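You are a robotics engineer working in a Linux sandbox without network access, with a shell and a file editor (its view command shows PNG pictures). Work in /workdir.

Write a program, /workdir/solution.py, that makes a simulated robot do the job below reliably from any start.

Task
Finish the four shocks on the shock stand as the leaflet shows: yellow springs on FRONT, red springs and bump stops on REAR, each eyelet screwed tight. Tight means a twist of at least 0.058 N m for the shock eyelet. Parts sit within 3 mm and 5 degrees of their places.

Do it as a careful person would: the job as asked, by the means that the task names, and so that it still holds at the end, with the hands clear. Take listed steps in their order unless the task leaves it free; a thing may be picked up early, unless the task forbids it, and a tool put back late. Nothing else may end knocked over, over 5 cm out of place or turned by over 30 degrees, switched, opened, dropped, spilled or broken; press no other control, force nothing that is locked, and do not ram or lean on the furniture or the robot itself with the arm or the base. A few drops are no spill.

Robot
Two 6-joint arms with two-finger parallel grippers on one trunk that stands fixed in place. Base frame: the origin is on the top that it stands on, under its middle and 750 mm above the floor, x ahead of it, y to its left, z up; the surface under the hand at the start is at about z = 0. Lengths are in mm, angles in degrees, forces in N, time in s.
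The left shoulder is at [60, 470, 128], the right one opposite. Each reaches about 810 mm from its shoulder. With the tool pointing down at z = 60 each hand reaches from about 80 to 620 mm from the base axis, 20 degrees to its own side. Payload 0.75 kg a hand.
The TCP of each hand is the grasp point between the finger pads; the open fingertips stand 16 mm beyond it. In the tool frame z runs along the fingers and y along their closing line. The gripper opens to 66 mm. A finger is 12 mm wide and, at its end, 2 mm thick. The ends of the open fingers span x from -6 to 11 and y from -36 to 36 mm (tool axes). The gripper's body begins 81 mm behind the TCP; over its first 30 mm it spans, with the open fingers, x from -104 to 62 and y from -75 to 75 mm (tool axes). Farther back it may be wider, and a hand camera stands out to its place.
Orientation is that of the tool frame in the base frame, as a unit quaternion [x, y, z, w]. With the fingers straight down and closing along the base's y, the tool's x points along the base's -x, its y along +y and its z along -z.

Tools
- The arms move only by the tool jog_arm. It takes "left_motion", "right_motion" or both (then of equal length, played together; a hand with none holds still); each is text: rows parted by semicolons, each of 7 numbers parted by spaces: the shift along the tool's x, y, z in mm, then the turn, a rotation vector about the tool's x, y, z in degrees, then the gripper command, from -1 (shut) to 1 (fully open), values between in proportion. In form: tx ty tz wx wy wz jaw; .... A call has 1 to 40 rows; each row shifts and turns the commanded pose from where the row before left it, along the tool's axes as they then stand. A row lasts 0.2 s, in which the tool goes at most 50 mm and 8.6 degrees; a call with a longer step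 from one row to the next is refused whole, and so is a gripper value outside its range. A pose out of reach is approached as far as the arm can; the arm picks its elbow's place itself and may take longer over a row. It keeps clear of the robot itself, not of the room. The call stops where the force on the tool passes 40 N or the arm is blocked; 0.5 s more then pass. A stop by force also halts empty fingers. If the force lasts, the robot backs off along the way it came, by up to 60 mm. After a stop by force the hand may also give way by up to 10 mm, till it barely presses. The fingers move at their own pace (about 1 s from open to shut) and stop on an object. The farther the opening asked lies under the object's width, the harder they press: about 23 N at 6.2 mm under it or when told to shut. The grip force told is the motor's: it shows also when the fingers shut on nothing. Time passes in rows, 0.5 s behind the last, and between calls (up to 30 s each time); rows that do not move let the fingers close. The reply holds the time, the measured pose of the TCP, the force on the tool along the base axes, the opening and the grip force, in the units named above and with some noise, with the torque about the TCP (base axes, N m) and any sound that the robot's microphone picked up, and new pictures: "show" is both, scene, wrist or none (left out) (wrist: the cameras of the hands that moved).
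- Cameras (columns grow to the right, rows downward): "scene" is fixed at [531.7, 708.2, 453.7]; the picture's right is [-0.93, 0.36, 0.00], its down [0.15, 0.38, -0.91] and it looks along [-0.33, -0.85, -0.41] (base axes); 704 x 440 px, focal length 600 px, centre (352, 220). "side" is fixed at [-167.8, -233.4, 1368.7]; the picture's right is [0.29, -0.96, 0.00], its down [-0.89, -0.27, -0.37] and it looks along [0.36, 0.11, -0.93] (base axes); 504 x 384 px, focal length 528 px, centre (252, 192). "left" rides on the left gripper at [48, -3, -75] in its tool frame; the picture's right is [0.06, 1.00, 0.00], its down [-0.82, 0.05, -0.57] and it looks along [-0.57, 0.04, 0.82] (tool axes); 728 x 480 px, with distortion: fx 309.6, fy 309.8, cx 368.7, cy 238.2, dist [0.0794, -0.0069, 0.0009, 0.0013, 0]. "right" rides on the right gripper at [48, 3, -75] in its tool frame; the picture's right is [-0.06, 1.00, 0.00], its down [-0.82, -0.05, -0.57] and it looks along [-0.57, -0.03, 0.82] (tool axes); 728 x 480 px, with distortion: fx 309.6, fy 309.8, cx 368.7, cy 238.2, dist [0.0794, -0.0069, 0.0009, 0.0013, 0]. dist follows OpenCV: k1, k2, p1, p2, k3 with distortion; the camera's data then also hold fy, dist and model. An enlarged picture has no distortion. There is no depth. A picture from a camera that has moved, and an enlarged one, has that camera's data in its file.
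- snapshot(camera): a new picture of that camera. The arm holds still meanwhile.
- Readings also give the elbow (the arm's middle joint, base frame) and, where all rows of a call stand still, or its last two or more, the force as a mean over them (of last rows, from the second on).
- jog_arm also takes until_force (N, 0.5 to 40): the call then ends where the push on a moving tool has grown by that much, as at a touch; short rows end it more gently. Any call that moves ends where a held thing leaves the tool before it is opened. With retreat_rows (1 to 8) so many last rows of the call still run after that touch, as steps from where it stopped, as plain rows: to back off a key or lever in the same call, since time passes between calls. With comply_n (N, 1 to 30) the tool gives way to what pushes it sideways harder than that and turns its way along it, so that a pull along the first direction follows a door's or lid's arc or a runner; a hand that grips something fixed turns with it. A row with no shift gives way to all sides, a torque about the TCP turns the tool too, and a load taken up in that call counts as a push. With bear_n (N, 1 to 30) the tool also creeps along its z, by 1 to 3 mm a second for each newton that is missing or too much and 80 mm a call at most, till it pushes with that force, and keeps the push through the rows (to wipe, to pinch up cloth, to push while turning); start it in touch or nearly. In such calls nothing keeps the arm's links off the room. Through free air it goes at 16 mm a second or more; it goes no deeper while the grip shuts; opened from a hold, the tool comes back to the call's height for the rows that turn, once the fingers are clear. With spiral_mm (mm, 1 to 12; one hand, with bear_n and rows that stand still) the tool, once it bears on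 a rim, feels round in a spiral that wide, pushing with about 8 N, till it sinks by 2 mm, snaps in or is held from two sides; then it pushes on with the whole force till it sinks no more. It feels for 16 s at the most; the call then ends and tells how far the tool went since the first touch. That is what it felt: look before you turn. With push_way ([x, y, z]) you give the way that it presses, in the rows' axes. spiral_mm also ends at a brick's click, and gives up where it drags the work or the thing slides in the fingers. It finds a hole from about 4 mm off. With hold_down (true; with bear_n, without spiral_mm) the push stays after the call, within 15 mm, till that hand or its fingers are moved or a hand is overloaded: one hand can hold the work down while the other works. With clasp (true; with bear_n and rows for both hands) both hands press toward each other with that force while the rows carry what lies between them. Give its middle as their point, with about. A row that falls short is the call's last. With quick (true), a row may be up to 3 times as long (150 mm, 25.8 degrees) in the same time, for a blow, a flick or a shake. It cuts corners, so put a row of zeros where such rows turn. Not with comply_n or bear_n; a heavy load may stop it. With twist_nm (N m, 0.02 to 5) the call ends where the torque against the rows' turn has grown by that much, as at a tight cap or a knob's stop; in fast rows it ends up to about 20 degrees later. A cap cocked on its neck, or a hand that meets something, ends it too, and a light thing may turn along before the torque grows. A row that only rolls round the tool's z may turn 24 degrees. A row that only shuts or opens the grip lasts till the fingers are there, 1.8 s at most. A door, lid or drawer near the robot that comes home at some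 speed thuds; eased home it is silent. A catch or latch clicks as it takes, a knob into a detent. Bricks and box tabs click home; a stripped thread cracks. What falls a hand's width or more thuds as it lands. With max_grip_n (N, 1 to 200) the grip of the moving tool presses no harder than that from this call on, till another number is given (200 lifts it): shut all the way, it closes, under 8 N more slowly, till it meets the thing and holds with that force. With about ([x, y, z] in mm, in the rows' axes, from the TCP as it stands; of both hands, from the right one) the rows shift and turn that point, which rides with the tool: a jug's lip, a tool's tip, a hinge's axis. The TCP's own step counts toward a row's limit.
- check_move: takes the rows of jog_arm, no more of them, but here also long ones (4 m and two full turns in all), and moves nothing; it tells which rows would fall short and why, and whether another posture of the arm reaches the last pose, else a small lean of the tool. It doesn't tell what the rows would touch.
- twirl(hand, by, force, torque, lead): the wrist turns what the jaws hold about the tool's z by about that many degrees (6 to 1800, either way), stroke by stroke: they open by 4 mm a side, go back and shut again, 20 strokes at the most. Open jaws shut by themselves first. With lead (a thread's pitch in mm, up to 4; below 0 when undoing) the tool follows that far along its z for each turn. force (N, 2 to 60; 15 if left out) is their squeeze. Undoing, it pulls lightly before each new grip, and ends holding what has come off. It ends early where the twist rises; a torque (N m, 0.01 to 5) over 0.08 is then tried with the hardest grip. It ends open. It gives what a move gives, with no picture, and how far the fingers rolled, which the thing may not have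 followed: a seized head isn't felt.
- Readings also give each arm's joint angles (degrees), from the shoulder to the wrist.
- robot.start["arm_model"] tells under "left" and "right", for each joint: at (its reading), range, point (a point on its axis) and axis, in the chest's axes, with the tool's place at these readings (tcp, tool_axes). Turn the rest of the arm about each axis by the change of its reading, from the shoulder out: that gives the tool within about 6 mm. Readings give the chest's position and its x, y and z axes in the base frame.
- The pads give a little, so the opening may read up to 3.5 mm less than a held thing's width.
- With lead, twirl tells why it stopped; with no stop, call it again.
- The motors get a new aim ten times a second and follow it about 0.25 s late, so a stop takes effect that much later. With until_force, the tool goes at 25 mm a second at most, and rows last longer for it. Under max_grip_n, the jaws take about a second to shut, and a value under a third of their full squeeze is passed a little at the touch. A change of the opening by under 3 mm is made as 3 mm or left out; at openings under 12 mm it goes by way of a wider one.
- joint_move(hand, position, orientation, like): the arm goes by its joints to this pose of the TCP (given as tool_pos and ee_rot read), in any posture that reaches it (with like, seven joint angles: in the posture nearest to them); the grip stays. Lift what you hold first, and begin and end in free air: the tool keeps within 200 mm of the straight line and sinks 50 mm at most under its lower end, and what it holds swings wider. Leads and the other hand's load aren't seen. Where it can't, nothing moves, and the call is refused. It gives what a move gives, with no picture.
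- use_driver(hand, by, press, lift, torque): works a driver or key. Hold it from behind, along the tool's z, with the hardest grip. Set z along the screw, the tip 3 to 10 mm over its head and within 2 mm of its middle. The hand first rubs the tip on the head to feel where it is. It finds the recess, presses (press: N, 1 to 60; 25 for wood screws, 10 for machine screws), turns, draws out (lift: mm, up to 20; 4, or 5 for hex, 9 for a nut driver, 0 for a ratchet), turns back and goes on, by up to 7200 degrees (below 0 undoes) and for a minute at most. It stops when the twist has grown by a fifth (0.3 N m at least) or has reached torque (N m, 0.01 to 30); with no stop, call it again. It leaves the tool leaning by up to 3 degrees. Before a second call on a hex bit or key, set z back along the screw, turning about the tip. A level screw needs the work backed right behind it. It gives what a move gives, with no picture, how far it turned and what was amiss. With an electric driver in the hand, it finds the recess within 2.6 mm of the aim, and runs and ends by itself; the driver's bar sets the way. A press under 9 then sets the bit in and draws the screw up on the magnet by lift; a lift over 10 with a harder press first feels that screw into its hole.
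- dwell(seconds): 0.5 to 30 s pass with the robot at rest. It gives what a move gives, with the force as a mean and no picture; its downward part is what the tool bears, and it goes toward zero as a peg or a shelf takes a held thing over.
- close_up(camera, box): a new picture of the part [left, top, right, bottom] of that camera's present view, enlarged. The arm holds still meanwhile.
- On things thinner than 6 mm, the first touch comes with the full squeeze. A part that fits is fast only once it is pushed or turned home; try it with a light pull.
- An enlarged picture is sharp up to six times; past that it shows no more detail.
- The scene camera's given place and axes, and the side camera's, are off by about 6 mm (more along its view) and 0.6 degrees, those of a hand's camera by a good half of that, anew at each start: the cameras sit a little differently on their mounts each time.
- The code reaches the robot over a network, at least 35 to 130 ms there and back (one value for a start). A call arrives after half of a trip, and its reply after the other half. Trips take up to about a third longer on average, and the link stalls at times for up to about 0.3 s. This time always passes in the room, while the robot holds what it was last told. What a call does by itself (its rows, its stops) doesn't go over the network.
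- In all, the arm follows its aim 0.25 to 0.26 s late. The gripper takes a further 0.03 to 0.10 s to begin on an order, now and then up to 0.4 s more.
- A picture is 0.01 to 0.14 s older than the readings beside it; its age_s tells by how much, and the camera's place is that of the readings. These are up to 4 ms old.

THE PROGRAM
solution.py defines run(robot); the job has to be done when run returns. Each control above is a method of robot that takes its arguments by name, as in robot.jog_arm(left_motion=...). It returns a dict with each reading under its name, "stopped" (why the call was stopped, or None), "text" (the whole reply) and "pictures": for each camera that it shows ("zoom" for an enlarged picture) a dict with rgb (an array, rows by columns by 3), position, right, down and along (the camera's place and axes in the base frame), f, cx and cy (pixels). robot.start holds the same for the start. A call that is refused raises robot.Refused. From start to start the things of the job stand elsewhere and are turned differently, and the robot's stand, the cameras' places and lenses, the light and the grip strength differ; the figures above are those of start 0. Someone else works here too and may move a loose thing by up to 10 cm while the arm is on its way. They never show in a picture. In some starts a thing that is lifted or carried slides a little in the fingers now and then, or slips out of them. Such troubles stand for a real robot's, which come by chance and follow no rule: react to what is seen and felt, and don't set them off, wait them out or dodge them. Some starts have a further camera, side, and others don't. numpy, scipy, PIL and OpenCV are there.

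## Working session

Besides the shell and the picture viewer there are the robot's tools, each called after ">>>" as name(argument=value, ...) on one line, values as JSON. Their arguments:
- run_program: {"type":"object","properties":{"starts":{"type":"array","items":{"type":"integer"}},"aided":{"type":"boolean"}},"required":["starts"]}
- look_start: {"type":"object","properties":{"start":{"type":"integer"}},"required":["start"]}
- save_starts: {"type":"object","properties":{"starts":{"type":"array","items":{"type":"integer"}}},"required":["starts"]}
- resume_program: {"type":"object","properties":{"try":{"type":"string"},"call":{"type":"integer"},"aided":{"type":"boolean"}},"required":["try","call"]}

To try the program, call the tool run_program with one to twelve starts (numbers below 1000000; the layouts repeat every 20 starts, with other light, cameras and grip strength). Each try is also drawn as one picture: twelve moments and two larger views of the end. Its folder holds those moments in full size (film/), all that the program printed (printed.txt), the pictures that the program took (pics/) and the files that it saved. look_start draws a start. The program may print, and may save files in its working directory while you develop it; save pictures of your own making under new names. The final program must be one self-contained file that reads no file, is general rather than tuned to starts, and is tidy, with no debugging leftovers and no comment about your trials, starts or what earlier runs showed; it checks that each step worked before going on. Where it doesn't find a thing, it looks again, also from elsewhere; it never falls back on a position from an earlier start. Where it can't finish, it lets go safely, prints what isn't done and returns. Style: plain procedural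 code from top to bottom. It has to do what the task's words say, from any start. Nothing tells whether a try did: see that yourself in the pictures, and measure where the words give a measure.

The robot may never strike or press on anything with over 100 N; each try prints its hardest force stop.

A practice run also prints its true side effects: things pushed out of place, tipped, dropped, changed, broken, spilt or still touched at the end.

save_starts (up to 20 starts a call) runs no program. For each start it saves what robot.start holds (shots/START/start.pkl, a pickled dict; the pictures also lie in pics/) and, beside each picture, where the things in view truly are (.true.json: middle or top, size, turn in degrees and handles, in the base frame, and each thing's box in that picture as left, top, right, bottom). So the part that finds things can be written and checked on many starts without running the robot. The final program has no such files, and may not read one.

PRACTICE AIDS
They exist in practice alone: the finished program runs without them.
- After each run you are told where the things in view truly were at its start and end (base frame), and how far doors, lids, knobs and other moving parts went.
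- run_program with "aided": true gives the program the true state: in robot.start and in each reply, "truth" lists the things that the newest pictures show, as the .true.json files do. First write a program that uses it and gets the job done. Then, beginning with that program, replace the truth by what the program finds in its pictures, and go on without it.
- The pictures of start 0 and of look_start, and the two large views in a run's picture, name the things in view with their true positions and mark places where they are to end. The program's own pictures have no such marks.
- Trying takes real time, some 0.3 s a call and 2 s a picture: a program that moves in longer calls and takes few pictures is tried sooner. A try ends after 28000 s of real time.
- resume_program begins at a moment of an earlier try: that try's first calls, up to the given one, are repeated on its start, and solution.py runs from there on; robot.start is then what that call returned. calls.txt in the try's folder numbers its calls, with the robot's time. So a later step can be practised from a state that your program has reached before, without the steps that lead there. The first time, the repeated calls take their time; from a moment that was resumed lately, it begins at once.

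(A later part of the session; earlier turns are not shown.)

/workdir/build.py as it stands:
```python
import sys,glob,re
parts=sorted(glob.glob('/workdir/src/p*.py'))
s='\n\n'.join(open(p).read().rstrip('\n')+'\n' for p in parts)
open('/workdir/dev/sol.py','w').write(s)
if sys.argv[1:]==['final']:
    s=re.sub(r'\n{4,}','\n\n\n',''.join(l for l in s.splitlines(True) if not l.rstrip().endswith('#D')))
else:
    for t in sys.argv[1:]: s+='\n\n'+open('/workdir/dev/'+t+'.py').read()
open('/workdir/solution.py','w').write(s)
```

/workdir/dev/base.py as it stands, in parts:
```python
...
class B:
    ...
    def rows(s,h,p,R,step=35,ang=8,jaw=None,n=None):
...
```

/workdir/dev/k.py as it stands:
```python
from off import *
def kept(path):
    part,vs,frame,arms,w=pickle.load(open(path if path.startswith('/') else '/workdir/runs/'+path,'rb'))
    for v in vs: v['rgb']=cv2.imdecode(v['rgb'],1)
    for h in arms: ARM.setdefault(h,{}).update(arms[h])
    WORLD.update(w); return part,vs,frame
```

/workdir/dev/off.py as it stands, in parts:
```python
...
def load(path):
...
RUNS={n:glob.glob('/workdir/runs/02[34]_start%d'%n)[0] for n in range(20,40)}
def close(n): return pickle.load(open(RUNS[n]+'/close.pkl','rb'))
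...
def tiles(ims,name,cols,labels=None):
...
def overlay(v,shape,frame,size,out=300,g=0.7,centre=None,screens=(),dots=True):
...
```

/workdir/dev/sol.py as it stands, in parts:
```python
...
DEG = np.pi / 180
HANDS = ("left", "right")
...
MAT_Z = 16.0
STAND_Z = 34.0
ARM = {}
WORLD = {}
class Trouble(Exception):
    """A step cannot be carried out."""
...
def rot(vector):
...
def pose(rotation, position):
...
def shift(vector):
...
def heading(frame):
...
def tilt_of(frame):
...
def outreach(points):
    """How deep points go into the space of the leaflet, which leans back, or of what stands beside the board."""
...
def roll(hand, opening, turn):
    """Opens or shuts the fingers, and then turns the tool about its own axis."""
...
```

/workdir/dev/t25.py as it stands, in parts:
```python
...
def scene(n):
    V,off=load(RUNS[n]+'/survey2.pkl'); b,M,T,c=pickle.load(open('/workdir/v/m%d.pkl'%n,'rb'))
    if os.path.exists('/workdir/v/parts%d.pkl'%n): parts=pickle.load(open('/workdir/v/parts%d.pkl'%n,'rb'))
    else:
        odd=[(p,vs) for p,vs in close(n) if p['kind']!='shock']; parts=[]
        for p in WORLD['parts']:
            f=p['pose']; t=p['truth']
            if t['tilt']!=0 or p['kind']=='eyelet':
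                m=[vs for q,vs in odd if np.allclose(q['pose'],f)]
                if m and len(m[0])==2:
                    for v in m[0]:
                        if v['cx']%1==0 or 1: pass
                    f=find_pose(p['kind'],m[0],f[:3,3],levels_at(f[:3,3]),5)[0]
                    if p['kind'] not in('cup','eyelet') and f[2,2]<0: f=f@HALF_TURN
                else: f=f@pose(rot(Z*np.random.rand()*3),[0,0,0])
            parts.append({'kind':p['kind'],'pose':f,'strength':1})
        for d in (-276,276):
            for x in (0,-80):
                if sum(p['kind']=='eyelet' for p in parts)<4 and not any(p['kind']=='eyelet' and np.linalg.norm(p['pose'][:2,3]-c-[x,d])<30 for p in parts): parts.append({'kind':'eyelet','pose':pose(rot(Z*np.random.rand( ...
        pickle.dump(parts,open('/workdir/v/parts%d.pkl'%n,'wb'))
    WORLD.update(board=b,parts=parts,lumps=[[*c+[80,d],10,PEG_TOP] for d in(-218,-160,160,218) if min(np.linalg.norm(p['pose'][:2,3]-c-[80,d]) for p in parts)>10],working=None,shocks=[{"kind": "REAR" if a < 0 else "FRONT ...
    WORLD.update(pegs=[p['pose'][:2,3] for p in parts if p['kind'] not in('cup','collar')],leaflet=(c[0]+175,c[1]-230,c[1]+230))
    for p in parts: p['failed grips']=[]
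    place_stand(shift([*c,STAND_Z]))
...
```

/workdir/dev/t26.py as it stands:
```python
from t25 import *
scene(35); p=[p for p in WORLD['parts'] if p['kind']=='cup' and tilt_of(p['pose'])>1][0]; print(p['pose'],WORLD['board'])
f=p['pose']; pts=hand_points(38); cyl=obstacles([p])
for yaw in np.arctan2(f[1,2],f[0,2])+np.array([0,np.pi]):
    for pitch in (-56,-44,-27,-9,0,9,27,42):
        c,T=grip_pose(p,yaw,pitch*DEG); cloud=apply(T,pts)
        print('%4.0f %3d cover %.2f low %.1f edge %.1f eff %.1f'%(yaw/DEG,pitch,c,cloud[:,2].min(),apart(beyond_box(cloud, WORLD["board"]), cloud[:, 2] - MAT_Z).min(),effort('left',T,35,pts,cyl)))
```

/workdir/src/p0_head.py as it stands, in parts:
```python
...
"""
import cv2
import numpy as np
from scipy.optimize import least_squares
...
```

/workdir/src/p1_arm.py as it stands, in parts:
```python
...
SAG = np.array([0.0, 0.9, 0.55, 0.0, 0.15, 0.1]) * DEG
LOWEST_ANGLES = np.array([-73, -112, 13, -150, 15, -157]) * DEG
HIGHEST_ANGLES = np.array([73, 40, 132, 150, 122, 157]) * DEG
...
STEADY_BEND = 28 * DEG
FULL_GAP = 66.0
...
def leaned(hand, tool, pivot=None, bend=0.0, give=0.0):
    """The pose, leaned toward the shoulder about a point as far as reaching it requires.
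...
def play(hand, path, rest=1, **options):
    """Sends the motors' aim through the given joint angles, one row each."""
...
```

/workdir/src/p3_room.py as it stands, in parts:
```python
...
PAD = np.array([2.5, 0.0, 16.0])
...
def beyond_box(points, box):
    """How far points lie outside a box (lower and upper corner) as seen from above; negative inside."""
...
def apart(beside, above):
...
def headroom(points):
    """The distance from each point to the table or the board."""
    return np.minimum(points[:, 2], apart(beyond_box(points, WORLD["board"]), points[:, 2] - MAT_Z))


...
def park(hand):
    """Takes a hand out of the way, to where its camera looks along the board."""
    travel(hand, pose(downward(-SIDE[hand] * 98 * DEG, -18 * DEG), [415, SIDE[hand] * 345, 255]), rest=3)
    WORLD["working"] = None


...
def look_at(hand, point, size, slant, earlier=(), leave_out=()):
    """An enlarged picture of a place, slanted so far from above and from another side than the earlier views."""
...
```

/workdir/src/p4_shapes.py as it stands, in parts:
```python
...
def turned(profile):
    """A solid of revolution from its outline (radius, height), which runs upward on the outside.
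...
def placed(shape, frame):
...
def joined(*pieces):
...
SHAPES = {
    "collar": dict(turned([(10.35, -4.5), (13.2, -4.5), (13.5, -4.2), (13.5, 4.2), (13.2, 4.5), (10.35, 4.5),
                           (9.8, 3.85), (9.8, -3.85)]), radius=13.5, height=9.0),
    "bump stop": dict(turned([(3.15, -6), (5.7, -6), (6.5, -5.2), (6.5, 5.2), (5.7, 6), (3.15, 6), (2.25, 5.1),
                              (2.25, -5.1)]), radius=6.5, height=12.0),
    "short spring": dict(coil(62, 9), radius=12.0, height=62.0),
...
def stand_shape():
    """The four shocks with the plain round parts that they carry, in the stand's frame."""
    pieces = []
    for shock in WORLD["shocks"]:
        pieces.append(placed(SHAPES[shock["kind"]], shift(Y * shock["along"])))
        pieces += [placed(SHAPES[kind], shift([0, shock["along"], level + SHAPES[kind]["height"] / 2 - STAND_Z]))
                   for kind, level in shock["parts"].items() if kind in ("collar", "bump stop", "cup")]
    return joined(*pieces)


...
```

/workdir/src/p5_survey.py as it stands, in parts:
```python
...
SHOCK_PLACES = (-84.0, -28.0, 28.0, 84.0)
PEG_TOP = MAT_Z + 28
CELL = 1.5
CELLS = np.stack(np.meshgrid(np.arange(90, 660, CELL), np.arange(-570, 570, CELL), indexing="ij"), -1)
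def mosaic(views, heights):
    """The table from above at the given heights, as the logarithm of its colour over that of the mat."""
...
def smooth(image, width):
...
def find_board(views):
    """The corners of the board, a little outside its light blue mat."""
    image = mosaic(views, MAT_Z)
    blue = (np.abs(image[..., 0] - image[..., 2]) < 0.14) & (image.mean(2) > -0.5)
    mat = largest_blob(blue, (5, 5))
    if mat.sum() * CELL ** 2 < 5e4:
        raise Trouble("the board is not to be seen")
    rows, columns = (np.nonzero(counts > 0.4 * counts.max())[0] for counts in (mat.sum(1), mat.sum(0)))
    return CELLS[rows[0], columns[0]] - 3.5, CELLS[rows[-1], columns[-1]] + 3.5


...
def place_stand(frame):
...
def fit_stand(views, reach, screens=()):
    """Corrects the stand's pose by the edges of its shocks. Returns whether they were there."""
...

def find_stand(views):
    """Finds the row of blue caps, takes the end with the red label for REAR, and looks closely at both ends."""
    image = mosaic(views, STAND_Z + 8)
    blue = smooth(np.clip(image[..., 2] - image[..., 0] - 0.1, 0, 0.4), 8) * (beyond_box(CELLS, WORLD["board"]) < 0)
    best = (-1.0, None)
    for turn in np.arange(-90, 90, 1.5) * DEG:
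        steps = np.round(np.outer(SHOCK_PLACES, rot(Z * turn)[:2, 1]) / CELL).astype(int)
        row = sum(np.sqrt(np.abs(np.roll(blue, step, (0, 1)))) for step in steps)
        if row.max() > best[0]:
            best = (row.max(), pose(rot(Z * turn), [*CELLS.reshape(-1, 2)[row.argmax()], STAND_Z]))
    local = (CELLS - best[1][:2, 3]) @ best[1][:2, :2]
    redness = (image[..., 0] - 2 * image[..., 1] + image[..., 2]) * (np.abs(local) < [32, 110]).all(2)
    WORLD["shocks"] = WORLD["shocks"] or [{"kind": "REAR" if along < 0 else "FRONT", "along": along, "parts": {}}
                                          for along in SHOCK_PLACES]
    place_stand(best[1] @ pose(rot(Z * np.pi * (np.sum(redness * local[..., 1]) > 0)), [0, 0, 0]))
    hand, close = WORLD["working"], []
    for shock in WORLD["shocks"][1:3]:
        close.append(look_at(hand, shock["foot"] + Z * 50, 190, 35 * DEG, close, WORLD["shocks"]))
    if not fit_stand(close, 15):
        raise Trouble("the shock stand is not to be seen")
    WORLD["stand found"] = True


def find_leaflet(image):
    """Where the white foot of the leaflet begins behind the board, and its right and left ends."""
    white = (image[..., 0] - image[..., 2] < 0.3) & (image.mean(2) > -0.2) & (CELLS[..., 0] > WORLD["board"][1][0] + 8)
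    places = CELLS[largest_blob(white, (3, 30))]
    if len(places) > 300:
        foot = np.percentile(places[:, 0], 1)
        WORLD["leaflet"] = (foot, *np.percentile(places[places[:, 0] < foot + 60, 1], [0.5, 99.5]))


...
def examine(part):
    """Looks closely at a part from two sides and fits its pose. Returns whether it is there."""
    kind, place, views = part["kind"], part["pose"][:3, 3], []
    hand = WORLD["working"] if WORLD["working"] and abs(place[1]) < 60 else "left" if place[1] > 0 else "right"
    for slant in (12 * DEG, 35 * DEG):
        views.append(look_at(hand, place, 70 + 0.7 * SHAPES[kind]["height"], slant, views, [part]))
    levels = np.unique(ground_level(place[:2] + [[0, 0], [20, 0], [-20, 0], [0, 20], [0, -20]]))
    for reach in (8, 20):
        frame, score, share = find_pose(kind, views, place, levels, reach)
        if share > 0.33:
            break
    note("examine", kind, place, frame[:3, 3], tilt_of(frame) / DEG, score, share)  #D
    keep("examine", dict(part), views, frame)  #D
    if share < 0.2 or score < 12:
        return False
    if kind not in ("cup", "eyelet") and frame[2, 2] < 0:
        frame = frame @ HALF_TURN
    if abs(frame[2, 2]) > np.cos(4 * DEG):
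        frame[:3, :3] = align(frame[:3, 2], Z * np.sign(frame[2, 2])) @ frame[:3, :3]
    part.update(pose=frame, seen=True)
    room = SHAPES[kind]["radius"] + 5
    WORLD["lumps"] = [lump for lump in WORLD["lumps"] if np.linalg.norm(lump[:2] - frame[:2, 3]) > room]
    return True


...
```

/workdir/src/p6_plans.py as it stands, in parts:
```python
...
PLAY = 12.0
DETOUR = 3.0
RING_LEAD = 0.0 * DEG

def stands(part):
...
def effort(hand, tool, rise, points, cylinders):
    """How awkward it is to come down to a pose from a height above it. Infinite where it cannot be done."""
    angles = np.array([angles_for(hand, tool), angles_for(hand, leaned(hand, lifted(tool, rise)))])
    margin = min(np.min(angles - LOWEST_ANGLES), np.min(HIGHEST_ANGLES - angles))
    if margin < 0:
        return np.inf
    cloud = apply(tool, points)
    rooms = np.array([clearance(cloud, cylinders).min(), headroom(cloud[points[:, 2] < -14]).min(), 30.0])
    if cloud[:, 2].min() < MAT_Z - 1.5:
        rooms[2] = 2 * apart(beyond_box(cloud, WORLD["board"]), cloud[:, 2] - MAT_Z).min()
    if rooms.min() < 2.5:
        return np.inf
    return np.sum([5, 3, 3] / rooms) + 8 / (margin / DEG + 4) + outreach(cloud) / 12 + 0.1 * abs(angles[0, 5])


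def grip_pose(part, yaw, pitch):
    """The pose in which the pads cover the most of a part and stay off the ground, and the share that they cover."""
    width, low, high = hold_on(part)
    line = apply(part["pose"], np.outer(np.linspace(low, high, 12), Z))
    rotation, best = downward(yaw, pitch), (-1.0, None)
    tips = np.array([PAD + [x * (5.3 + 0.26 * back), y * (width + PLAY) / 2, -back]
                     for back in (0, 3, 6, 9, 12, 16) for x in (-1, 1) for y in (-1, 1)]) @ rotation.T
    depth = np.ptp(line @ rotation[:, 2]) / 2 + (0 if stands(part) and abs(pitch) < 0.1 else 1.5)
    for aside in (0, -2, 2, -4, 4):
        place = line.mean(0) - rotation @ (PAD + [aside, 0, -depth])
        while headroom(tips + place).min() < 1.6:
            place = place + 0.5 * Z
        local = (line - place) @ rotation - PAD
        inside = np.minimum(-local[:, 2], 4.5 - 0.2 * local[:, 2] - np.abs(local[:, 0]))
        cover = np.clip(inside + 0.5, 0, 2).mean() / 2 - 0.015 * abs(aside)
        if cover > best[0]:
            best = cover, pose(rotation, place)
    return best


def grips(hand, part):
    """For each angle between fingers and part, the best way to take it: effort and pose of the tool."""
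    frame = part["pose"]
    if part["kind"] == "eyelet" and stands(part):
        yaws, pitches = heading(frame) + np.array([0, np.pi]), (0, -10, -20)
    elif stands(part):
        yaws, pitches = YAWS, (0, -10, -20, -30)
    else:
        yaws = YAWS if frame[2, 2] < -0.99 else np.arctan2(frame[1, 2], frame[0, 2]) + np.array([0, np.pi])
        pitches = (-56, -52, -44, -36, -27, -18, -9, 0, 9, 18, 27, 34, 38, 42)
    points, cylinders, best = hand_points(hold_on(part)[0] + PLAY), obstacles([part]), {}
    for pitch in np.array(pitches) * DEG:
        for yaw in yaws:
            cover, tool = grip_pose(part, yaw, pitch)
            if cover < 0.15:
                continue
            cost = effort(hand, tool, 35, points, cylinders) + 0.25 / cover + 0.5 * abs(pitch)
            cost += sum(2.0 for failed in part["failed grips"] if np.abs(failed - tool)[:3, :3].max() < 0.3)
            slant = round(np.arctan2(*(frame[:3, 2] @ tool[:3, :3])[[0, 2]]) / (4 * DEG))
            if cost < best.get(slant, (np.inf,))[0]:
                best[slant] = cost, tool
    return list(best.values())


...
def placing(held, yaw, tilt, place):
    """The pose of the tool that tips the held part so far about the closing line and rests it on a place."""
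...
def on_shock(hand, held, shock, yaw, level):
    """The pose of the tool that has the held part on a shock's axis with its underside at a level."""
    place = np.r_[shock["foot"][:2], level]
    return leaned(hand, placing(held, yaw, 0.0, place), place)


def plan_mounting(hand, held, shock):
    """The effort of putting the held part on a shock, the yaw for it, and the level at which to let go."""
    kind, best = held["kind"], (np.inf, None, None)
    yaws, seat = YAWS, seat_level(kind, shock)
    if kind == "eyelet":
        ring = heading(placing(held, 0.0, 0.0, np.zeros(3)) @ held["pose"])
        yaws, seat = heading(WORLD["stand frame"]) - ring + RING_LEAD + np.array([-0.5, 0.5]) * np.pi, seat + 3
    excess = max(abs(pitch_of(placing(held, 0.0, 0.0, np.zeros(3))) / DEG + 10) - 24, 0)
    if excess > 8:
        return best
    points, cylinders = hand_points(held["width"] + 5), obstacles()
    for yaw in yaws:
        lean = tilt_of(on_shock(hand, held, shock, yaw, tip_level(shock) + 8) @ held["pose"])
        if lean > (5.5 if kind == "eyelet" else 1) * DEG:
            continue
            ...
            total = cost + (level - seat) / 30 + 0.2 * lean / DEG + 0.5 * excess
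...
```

```bash
cd /workdir && cat > dev/ed.py <<'EOF'
def sub(path, old, new, count=1):
    path='/workdir/src/'+path
    s=open(path).read()
    assert old in s, (path, old)
    open(path,'w').write(s.replace(old,new,count))
def between(path, start, end, new):
    path='/workdir/src/'+path
    s=open(path).read(); i=s.index(start); j=s.index(end,i+1) if end else len(s)
    open(path,'w').write(s[:i]+new+s[j:])
EOF
python3 - <<'EOF'
import sys; sys.path.insert(0,'dev')
from ed import *
sub('p3_room.py','''255]), rest=3)
''','''255]))
    ARM[hand]["opening"] = FULL_GAP if ARM[hand]["held"] is None else 0.0
    play(hand, [], 4)
''')
p='p4_shapes.py'
sub(p,'''    """The four shocks with the plain round parts that they carry, in the stand's frame."""
    pieces = []
    for shock in WORLD["shocks"]:
        pieces.append(placed(SHAPES[shock["kind"]], shift(Y * shock["along"])))
        pieces += [placed(SHAPES[kind], shift([0, shock["along"], level + SHAPES[kind]["height"] / 2 - STAND_Z]))
                   for kind, level in shock["parts"].items() if kind in ("collar", "bump stop", "cup")]
    return joined(*pieces)
''','''    """The four shocks with the round parts that they carry, in the stand's frame. Springs only hide things."""
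    pieces = []
    for shock in WORLD["shocks"]:
        pieces.append(placed(SHAPES[shock["kind"]], shift(Y * shock["along"])))
        for kind, level in shock["parts"].items():
            shape, half = SHAPES[kind], SHAPES[kind]["height"] / 2
            if "spring" in kind:
                shape = dict(turned([(9.8, -half), (12, -half), (12, half), (9.8, half)]), curves=np.zeros((0, 8)))
            if kind != "eyelet":
                pieces.append(placed(shape, shift([0, shock["along"], level + half - STAND_Z])))
    return joined(*pieces)
''')
p='p5_survey.py'
sub(p,'''PEG_TOP = MAT_Z + 28
''','''LABEL_POINTS = np.array([[-24.0, along, 0.0] for along in (-96, -72, -48, -20, 20, 48, 72, 96)])
LEAST_SHARE = {"collar": 0.33, "bump stop": 0.26, "short spring": 0.2, "long spring": 0.19, "cup": 0.31, "eyelet": 0.24}
PEG_TOP = MAT_Z + 28
''')
between(p,'def find_stand','def find_leaflet','''def labels_pose(views):
    """The stand's rough pose, from the strips of its red REAR label and its yellow FRONT label."""
    image = mosaic(views, STAND_Z)
    red, yellow = image[..., 0] - image[..., 1], image[..., 1] - image[..., 2]
    on_board = beyond_box(CELLS, WORLD["board"]) < 0
    maps = [np.sqrt(np.abs(smooth(np.clip(values, 0, 0.5) * on_board, 3))) for values in (red - yellow, yellow - red / 2)]
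    best = (-1.0, None)
    for turn in np.arange(0, 360, 2) * DEG:
        steps = np.round(LABEL_POINTS @ rot(Z * turn)[:2].T / CELL).astype(int)
        score = sum(np.roll(maps[int(point[1] > 0)], -step, (0, 1)) for point, step in zip(LABEL_POINTS, steps))
        if score.max() > best[0]:
            best = (score.max(), pose(rot(Z * turn), [*CELLS.reshape(-1, 2)[score.argmax()], STAND_Z]))
    return best[1]


def find_stand(views):
    """Finds the stand by its labels and looks closely at both of its ends."""
    WORLD["shocks"] = WORLD["shocks"] or [{"kind": "REAR" if along < 0 else "FRONT", "along": along, "parts": {}}
                                          for along in SHOCK_PLACES]
    WORLD["stand found"], close = False, []
    place_stand(labels_pose(views))
    hand = min(HANDS, key=lambda hand: (ARM[hand]["held"] is not None, hand != WORLD["working"]))
    for shock in WORLD["shocks"][1:3]:
        close.append(look_at(hand, shock["foot"] + Z * 50, 190, 35 * DEG, close, WORLD["shocks"]))
    if not fit_stand(close, 15):
        raise Trouble("the shock stand is not to be seen")
    WORLD["stand found"] = True


''')
sub(p,'''    if share < 0.2 or score < 12:''','''    if share < LEAST_SHARE[kind]:''')
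sub(p,'''        if share > 0.33:
            break''','''        if share > LEAST_SHARE[kind] + 0.1:
            break''')
EOF
python3 build.py && cat > dev/t33.py <<'EOF'
from k import *
for n in range(20,40):
    V,off=load(RUNS[n]+'/survey2.pkl'); b,M,T,c=pickle.load(open('/workdir/v/m%d.pkl'%n,'rb')); WORLD['board']=b
    t=time.time(); f=labels_pose(V); print(n,f[:2,3]-c,'%.0f'%(heading(f)/DEG),end=' | ')
print(time.time()-t)
for f in ('029_start0/views1.pkl','029_start0/views2.pkl','029_start0/views3.pkl','029_start1/views1.pkl'):
    try: V,=load('/workdir/runs/'+f)
    except Exception as e: continue
    WORLD['board']=find_board(V); g=labels_pose(V); print(f,g[:2,3],heading(g)/DEG)
EOF
python3 dev/t33.py
```

```text
20 [ 1.00 -1.00] -0 | 21 [ 1.00  3.00] -0 | 22 [ 1.00  0.50] -0 | 23 [ 1.00  5.50] -0 | 24 [ 1.00  5.50] -0 | 25 [ 1.00 -3.50] -0 | 26 [ 1.00  4.50] -0 | 27 [ 1.00  2.50] -0 | 28 [ 1.00  3.00] -0 | 29 [ 0.00 -3.00] -0 | 30 [ 1.00  4.50] -0 | 31 [ 1.00 -4.50] -0 | 32 [ 1.00  1.00] -0 | 33 [ 1.00 -4.50] -0 | 34 [ 1.00  3.00] -0 | 35 [ 1.00  5.50] -0 | 36 [ 0.50  4.00] -0 | 37 [ 1.00 -5.00] -0 | 38 [ 1.00 -5.00] -0 | 39 [ 1.00  3.50] -0 | 1.035064458847046
029_start0/views1.pkl [351.00 -81.00] -0.0
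029_start0/views2.pkl [351.00 -82.50] -0.0
029_start1/views1.pkl [ 351.00   31.50] -0.0
```

```bash
cd /workdir && python3 - <<'EOF'
import sys; sys.path.insert(0,'dev')
from ed import *
sub('p5_survey.py','(-96, -72, -48, -20, 20, 48, 72, 96)','(-102, -88, -26, -12, 12, 26, 88, 102)')
p='p6_plans.py'
sub(p,'RING_LEAD = 0.0 * DEG','RING_LEAD = 36 * DEG')
sub(p,'''    if margin < 0:
        return np.inf
''','''    if margin < 0 or angles[0, 2] < STEADY_BEND - 8 * DEG:
        return np.inf
''')
sub(p,'''    return np.sum([5, 3, 3] / rooms) + 8 / (margin / DEG + 4) + outreach(cloud) / 12 + 0.1 * abs(angles[0, 5])
''','''    stretch = max(STEADY_BEND + 4 * DEG - angles[1, 2], 0)
    return np.sum([5, 3, 3] / rooms) + 8 / (margin / DEG + 4) + outreach(cloud) / 12 + 0.1 * abs(angles[0, 5]) + 3 * stretch
''')
sub(p,'''    return leaned(hand, placing(held, yaw, 0.0, place), place)
''','''    return leaned(hand, placing(held, yaw, 0.0, place), place, STEADY_BEND, 1.5)
''')
sub(p,'''        if lean > (5.5 if kind == "eyelet" else 1) * DEG:''','''        if lean > (6 if kind == "eyelet" else 1) * DEG:''')
EOF
python3 build.py && python3 dev/t33.py | cut -c1-420 && (python3 dev/t25.py 20 21 22 23 24 25 26 27 28 29 > v/a.txt & python3 dev/t25.py 30 31 32 33 34 35 36 37 38 39 > v/b.txt; wait; cat v/a.txt v/b.txt)
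```

```text
20 [ 1.00  0.50] -0 | 21 [ 1.00  0.00] -0 | 22 [ 1.00  0.50] -0 | 23 [ 1.00 -0.50] -0 | 24 [ 1.00 -0.50] -0 | 25 [ 1.00 -0.50] -0 | 26 [ 1.00  0.00] -0 | 27 [ 1.00 -0.50] -0 | 28 [ 1.00  0.00] -0 | 29 [ 0.00  0.00] -0 | 30 [ 1.00  0.00] -0 | 31 [ 1.00  0.00] -0 | 32 [ 1.00 -0.50] -0 | 33 [ 1.00  0.00] -0 | 34 [ 1.00  0.00] -0 | 35 [ 1.00 -0.50] -0 | 36 [ 0.50 -0.50] -0 | 37 [ 1.00 -0.50] -0 | 38 [ 1.00 -0.50] -0 | 39
029_start0/views1.pkl [351.00 -79.50] -0.0
029_start0/views2.pkl [351.00 -79.50] -0.0
029_start1/views1.pkl [ 351.00   30.00] -0.0
20 15s 
21 17s eye[97] l34>S2.8(240,135 t8 p-56) l0>M0.8/2
22 15s cup[42] r9>M1.9/0
23 15s 
24 27s col[39] l-18>S2.4(270,195 t4 p-53) l0>M1.4/2; eye[98] r0>S5.2(285,-165 t-97 p1) r38>S2.5(240,-150 t4 p-55) r-10>M1.0/3
25 37s col[44] r18>M1.9/8; cup[179] r34>S7.1(345,-255 t90 p-56) r38>S1.6(345,-255 t0 p-52) r0>M1.5/4; cup[67] l9>S1.9(240,105 t4 p-55) l-10>M1.7/4; eye[97] l34>S2.7(240,105 t8 p-56) l-10>M0.9/2
26 25s col[47] r-9>S2.0(240,-180 t4 p-53) r0>M1.6/12; eye[98] r42>S2.5(240,-135 t0 p-56) r0>M0.9/3
27 20s col[40] r9>M2.0/8; col[43] l9>M1.6/8; cup[66] r9>S2.1(345,-255 t4 p-53) r0>M1.5/4
28 19s col[51] r0>S2.2(240,0 t0 p-51) r-10>M1.9/16
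29 19s 
30 15s 
31 25s eye[97] l9>S5.1(285,225 t-97 p10) l38>S2.6(240,135 t4 p-55) l-10>M0.8/2
32 16s cup[41] l9>M1.9/0; eye[97] r34>S2.9(345,-255 t8 p-56) r-20>M0.9/3
33 30s col[47] r9>M4.3/6; cup[66] l9>S2.0(240,135 t4 p-54) l0>M1.4/4; eye[97] r0>S5.0(285,-165 t97 p-1) r38>S2.5(240,-105 t4 p-55) r-10>M1.0/3
34 32s cup[179] l34>S6.6(315,225 t90 p-56) l38>S1.6(240,135 t0 p-52) l0>M1.4/4; eye[97] r34>S3.5(240,0 t8 p-56) l-10>M1.1/3
35 18s cup[90] FAIL [ 199.00  109.00   12.00]; eye[97] l38>S2.6(240,135 t4 p-56) l-10>M0.8/2
36 26s col[41] r9>M1.6/8; cup[179] r34>S6.3(330,-180 t90 p-56) r38>S1.5(240,-105 t0 p-52) r-10>M1.8/4
37 14s 
38 25s col[56] r9>S1.7(240,-150 t0 p-47) r-10>M2.0/16; eye[97] l34>S2.8(240,135 t8 p-55) l0>M0.8/2
39 38s eye[97] l0>S5.2(285,120 t-97 p0) l38>S2.4(240,105 t4 p-55) l-10>M1.0/2
```

```bash
cd /workdir && python3 dev/t26.py; cat > dev/t34.py <<'EOF'
from t25 import *
scene(35); p=[p for p in WORLD['parts'] if p['kind']=='cup' and tilt_of(p['pose'])>1][0]
vs=[vs for q,vs in close(35) if np.linalg.norm(q['pose'][:2,3]-p['pose'][:2,3])<10][0]
tiles([overlay(v,SHAPES['cup'],p['pose'],70,400) for v in vs],'a',2)
EOF
python3 dev/t34.py; cat shots/15/*.true.json 2>/dev/null | head -c 0; python3 - <<'EOF'
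import json,glob
for f in glob.glob('/workdir/shots/15/**/*.true.json',recursive=True):
    d=json.load(open(f))
    things=d if isinstance(d,list) else d.get('things',d)
    for t in things:
        if 'cup' in str(t.get('name')) and abs(t.get('middle',[0])[0]-199)<10: print(f,t)
EOF
```

```text
[[  0.37  -0.02  -0.93 199.14]
 [ -0.93   0.01  -0.37 108.64]
 [  0.02   1.00  -0.01  12.03]
 [  0.00   0.00   0.00   1.00]] (array([ 208.00, -291.50]), array([ 491.00,  332.00]))
-158 -56 cover 0.00 low 16.0 edge 1.2 eff 2.3
-158 -44 cover 0.00 low 16.3 edge 1.9 eff 1.0
-158 -27 cover 0.00 low 17.7 edge 1.7 eff 0.9
-158  -9 cover 0.00 low 18.1 edge 2.1 eff 1.1
-158   0 cover 0.00 low 18.0 edge 2.0 eff 1.5
-158   9 cover 0.49 low 9.0 edge 0.7 eff inf
-158  27 cover 0.00 low 13.3 edge 1.3 eff inf
-158  42 cover 0.09 low 10.6 edge 1.6 eff inf
  22 -56 cover 0.61 low 9.0 edge -0.9 eff inf
  22 -44 cover 0.17 low 10.4 edge 0.0 eff inf
  22 -27 cover 0.00 low 13.3 edge 1.3 eff inf
  22  -9 cover 0.49 low 9.0 edge 0.7 eff inf
  22   0 cover 0.00 low 18.0 edge 2.0 eff 1.4
  22   9 cover 0.00 low 18.1 edge 2.1 eff 1.1
  22  27 cover 0.00 low 17.7 edge 1.7 eff 0.9
  22  42 cover 0.00 low 15.9 edge 1.6 eff inf
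```

View /workdir/v/a.png

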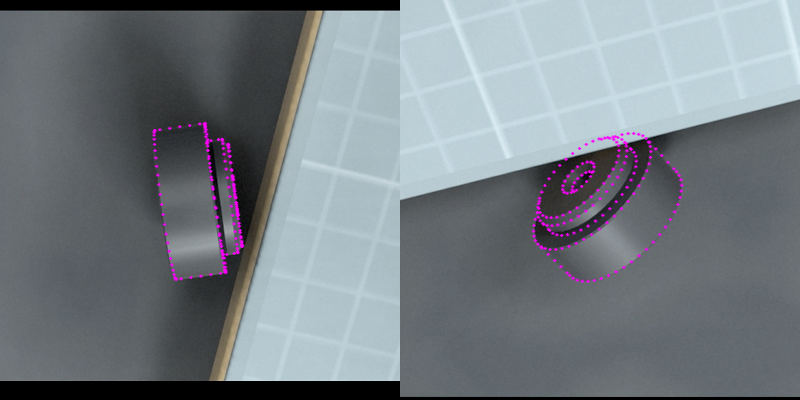

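```bash
cd /workdir && python3 - <<'EOF'
import sys; sys.path.insert(0,'dev')
from ed import *
p='p6_plans.py'
between(p,'    tips = np.array','def grips','''    tips = np.array([PAD + [x * (5.3 + 0.26 * back), y * ((width + PLAY) / 2 + out * (2 + 0.21 * back)), -back]
                     for back in (0, 3, 6, 9, 12, 16) for x in (-1, 1) for y in (-1, 1) for out in (0, 1)]) @ rotation.T
    depth = np.ptp(line @ rotation[:, 2]) / 2 + (0 if stands(part) and abs(pitch) < 0.1 else 1.5)
    beside_board = beyond_box(part["pose"][:3, 3], WORLD["board"]) > 0
    for across in (0, -3, 3) if beside_board else (0,):
        for aside in (0, -2, 2, -4, 4):
            place = line.mean(0) - rotation @ (PAD + [aside, across, -depth])
            rises = np.arange(0, 20, 0.5)
            place[2] += rises[np.argmax(headroom(tips + place + rises[:, None, None] * Z).min(1) > 1.6)]
            local = (line - place) @ rotation - PAD
            inside = np.minimum(-local[:, 2], 4.5 - 0.2 * local[:, 2] - np.abs(local[:, 0]))
            cover = np.clip(inside + 0.5, 0, 2).mean() / 2 - 0.015 * abs(aside) - 0.06 * abs(across)
            if cover > best[0]:
                best = cover, pose(rotation, place)
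    return best


''')
sub('p3_room.py','''    return np.minimum(points[:, 2], apart(beyond_box(points, WORLD["board"]), points[:, 2] - MAT_Z))''','''    return np.minimum(points[..., 2], apart(beyond_box(points, WORLD["board"]), points[..., 2] - MAT_Z))''')
EOF
python3 build.py; python3 dev/t26.py | tail -16;  python3 dev/t25.py 35 33 25
```

```text
-158 -56 cover 0.00 low 16.5 edge 1.6 eff 2.3
-158 -44 cover 0.00 low 16.3 edge 1.9 eff 1.0
-158 -27 cover 0.00 low 17.7 edge 1.7 eff 0.9
-158  -9 cover 0.00 low 18.1 edge 2.1 eff 1.1
-158   0 cover 0.05 low 11.5 edge 1.6 eff 2.4
-158   9 cover 0.28 low 9.5 edge 1.8 eff inf
-158  27 cover 0.00 low 13.3 edge 1.3 eff inf
-158  42 cover 0.09 low 10.6 edge 1.6 eff inf
  22 -56 cover 0.61 low 9.0 edge -0.9 eff inf
  22 -44 cover 0.17 low 10.4 edge 0.0 eff inf
  22 -27 cover 0.00 low 13.3 edge 1.3 eff inf
  22  -9 cover 0.28 low 9.5 edge 1.8 eff inf
  22   0 cover 0.05 low 11.5 edge 1.6 eff 2.3
  22   9 cover 0.00 low 18.1 edge 2.1 eff 1.1
  22  27 cover 0.00 low 17.7 edge 1.7 eff 0.9
  22  42 cover 0.00 low 16.4 edge 1.6 eff inf
35 25s cup[90] FAIL [ 199.00  109.00   12.00]; eye[97] l38>S2.6(240,135 t4 p-56) l-10>M0.8/2
33 51s col[47] r9>M4.3/6; cup[66] l9>S2.0(240,135 t4 p-54) l0>M1.4/4; eye[97] r0>S5.0(285,-165 t97 p-1) r38>S2.5(240,-105 t4 p-55) r-10>M1.0/3
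25 53s col[44] r18>M1.9/8; cup[179] r34>S7.1(345,-255 t90 p-56) r38>S1.6(345,-255 t0 p-52) r0>M1.5/4; cup[67] l9>S1.9(240,105 t4 p-55) l-10>M1.7/4; eye[97] l34>S2.7(240,105 t8 p-56) l-10>M0.9/2
```

```bash
cd /workdir && cat > dev/t35.py <<'EOF'
from k import *
E=[]
for n in range(20,40):
    V,off=load(RUNS[n]+'/survey2.pkl'); b,M,T,c=pickle.load(open('/workdir/v/m%d.pkl'%n,'rb'))
    b=find_board(V); E.append(np.r_[c-[140,310]-b[0],b[1]-c-[140,310]]); 
print(np.array(E).T, c)
EOF
python3 dev/t35.py
```

```text
[[ 2.00  2.00  2.00  2.00  2.00  2.00  2.00  2.00  2.00  1.50  2.00  2.00  2.00  2.00  2.00  2.00  2.50  2.00  2.00  2.00]
 [ 0.50  1.00  2.00  1.50  1.50  1.50  1.00  1.50  1.00  1.00  1.00  1.00  1.50  1.00  1.00  1.50  1.50  1.50  1.50  0.50]
 [ 1.00  1.00  1.00  1.00  1.00  1.00  1.00  1.00  1.00  1.50  1.00  1.00  1.00  1.00  1.00  1.00  0.50  1.00  1.00  1.00]
 [ 1.50  1.00  1.50  2.00  2.00  2.00  1.00  2.00  1.00  2.50  1.00  1.00  2.00  1.00  1.00  2.00  2.00  2.00  2.00  1.50]] [350.00 -80.00]
```

```bash
cd /workdir && python3 - <<'EOF'
import sys; sys.path.insert(0,'dev')
from ed import *
sub('p5_survey.py','''    return CELLS[rows[0], columns[0]] - 3.5, CELLS[rows[-1], columns[-1]] + 3.5''','''    return CELLS[rows[0], columns[0]] - 2.2, CELLS[rows[-1], columns[-1]] + 2.2''')
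sub('p1_arm.py','[-73, -112','[-74, -112'); sub('p1_arm.py','[73, 40','[74, 40')
sub('p6_plans.py','for aside in (0, -2, 2, -4, 4):','for aside in (0, -2, 2, -4, 4, -5, 5):')
s=open('dev/t25.py').read().replace("WORLD.update(board=b,","WORLD.update(board=(b[0]+1.3,b[1]-1.3),"); open('dev/t25.py','w').write(s)
EOF
python3 build.py; python3 dev/t26.py | tail -16;  python3 dev/t25.py 35
```

```text
-158 -56 cover 0.00 low 16.0 edge 2.1 eff 2.3
-158 -44 cover 0.00 low 16.3 edge 2.0 eff 1.0
-158 -27 cover 0.00 low 17.7 edge 2.0 eff 0.9
-158  -9 cover 0.17 low 9.9 edge 2.4 eff 1.7
-158   0 cover 0.34 low 10.5 edge 1.8 eff 2.2
-158   9 cover 0.49 low 9.0 edge 1.7 eff inf
-158  27 cover 0.38 low 4.5 edge 2.4 eff inf
-158  42 cover 0.37 low 2.8 edge 1.7 eff inf
  22 -56 cover 0.61 low 9.0 edge 0.4 eff inf
  22 -44 cover 0.22 low 1.9 edge 2.3 eff inf
  22 -27 cover 0.38 low 4.5 edge 2.4 eff inf
  22  -9 cover 0.49 low 9.0 edge 1.7 eff 3.1
  22   0 cover 0.34 low 10.5 edge 1.8 eff 2.1
  22   9 cover 0.17 low 9.9 edge 2.4 eff 1.6
  22  27 cover 0.00 low 17.7 edge 2.0 eff 0.9
  22  42 cover 0.00 low 15.9 edge 1.7 eff inf
35 45s cup[90] l0>S5.0(315,210 t-86 p5) l38>S1.5(240,165 t0 p-48) l0>M1.5/4; eye[97] l38>S2.6(240,135 t4 p-56) l-10>M0.8/2
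```

```bash
cd /workdir && python3 - <<'EOF'
import sys; sys.path.insert(0,'dev')
from ed import *
p='p6_plans.py'
sub(p,'''    depth = np.ptp(line @ rotation[:, 2]) / 2 + (0 if stands(part) and abs(pitch) < 0.1 else 1.5)
''','''    depth = np.ptp(line @ rotation[:, 2]) / 2
    depth = depth + 1.5 * (abs(pitch) > 0.1) if stands(part) else max(depth + 1.5, 4.0)
''')
between(p,'    for across in (0, -3, 3)','def grips','''    for across, aside in product((0, -3, 3) if beside_board else (0,), (0, -2, 2, -4, 4, -5, 5)):
        penalty = 0.015 * abs(aside) + 0.06 * abs(across)
        if best[0] + penalty > 0.97:
            continue
        place = line.mean(0) - rotation @ (PAD + [aside, across, -depth])
        while headroom(tips + place).min() < 1.6:
            place = place + 0.5 * Z
        local = (line - place) @ rotation - PAD
        inside = np.minimum(-local[:, 2], 4.5 - 0.2 * local[:, 2] - np.abs(local[:, 0]))
        cover = np.clip(inside + 0.5, 0, 2).mean() / 2 - penalty
        if cover > best[0]:
            best = cover, pose(rotation, place)
    return best


''')
sub('p3_room.py','''    return np.minimum(points[..., 2], apart(beyond_box(points, WORLD["board"]), points[..., 2] - MAT_Z))''','''    return np.minimum(points[:, 2], apart(beyond_box(points, WORLD["board"]), points[:, 2] - MAT_Z))''')
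sub('p0_head.py','import cv2\n','from itertools import product\n\nimport cv2\n')
EOF
python3 build.py;  (python3 dev/t25.py 35 24 25 26 27 28 > v/a.txt & python3 dev/t25.py 32 33 34 36 38 22 > v/b.txt; wait; cat v/a.txt v/b.txt)
```

```text
35 34s cup[90] l0>S5.0(315,210 t-86 p5) l38>S1.5(240,165 t0 p-48) l0>M1.5/4; eye[97] l34>S2.9(240,135 t8 p-56) l-10>M0.8/2
24 51s col[39] l-18>S2.7(270,195 t8 p-49) l0>M1.4/2; eye[98] r0>S5.2(285,-165 t-97 p1) r38>S2.5(240,-150 t4 p-55) r-10>M1.0/3
25 54s col[44] r18>M1.9/8; cup[179] r34>S7.0(345,-255 t90 p-56) r38>S1.6(345,-255 t0 p-52) r0>M1.4/4; cup[67] l9>S1.9(240,105 t4 p-55) l-10>M1.7/4; eye[97] l38>S2.5(240,105 t4 p-56) l-10>M0.9/2
26 29s col[47] r-9>S2.2(240,-180 t4 p-53) r0>M1.6/12; eye[98] r38>S2.7(240,-135 t4 p-56) r0>M0.9/3
27 24s col[40] r9>M1.9/8; col[43] l9>M1.6/8; cup[66] r9>S2.1(345,-255 t4 p-53) r0>M1.4/4
28 23s col[51] r0>S2.7(240,0 t0 p-51) r-10>M1.9/16
32 30s cup[41] l9>M1.9/0; eye[97] r38>S2.8(345,-255 t4 p-56) r-20>M0.9/3
33 56s col[47] r9>M4.3/8; cup[66] l9>S2.0(240,135 t4 p-54) l0>M1.4/4; eye[97] r0>S5.0(285,-165 t97 p-1) r38>S2.5(240,-105 t4 p-55) r-10>M1.0/3
34 48s cup[179] l34>S6.5(315,225 t90 p-56) l38>S1.6(240,135 t0 p-52) l0>M1.4/4; eye[97] r42>S3.1(240,0 t0 p-56) l-10>M1.1/3
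36 31s col[41] r9>M1.6/8; cup[179] r34>S6.2(330,-180 t90 p-56) r38>S1.5(240,-105 t0 p-52) r-10>M1.7/4
38 27s col[56] r0>S2.3(240,-150 t4 p-52) r-10>M1.9/14; eye[97] l38>S2.6(240,135 t4 p-55) l0>M0.8/2
22 22s cup[42] r9>M1.9/0
```

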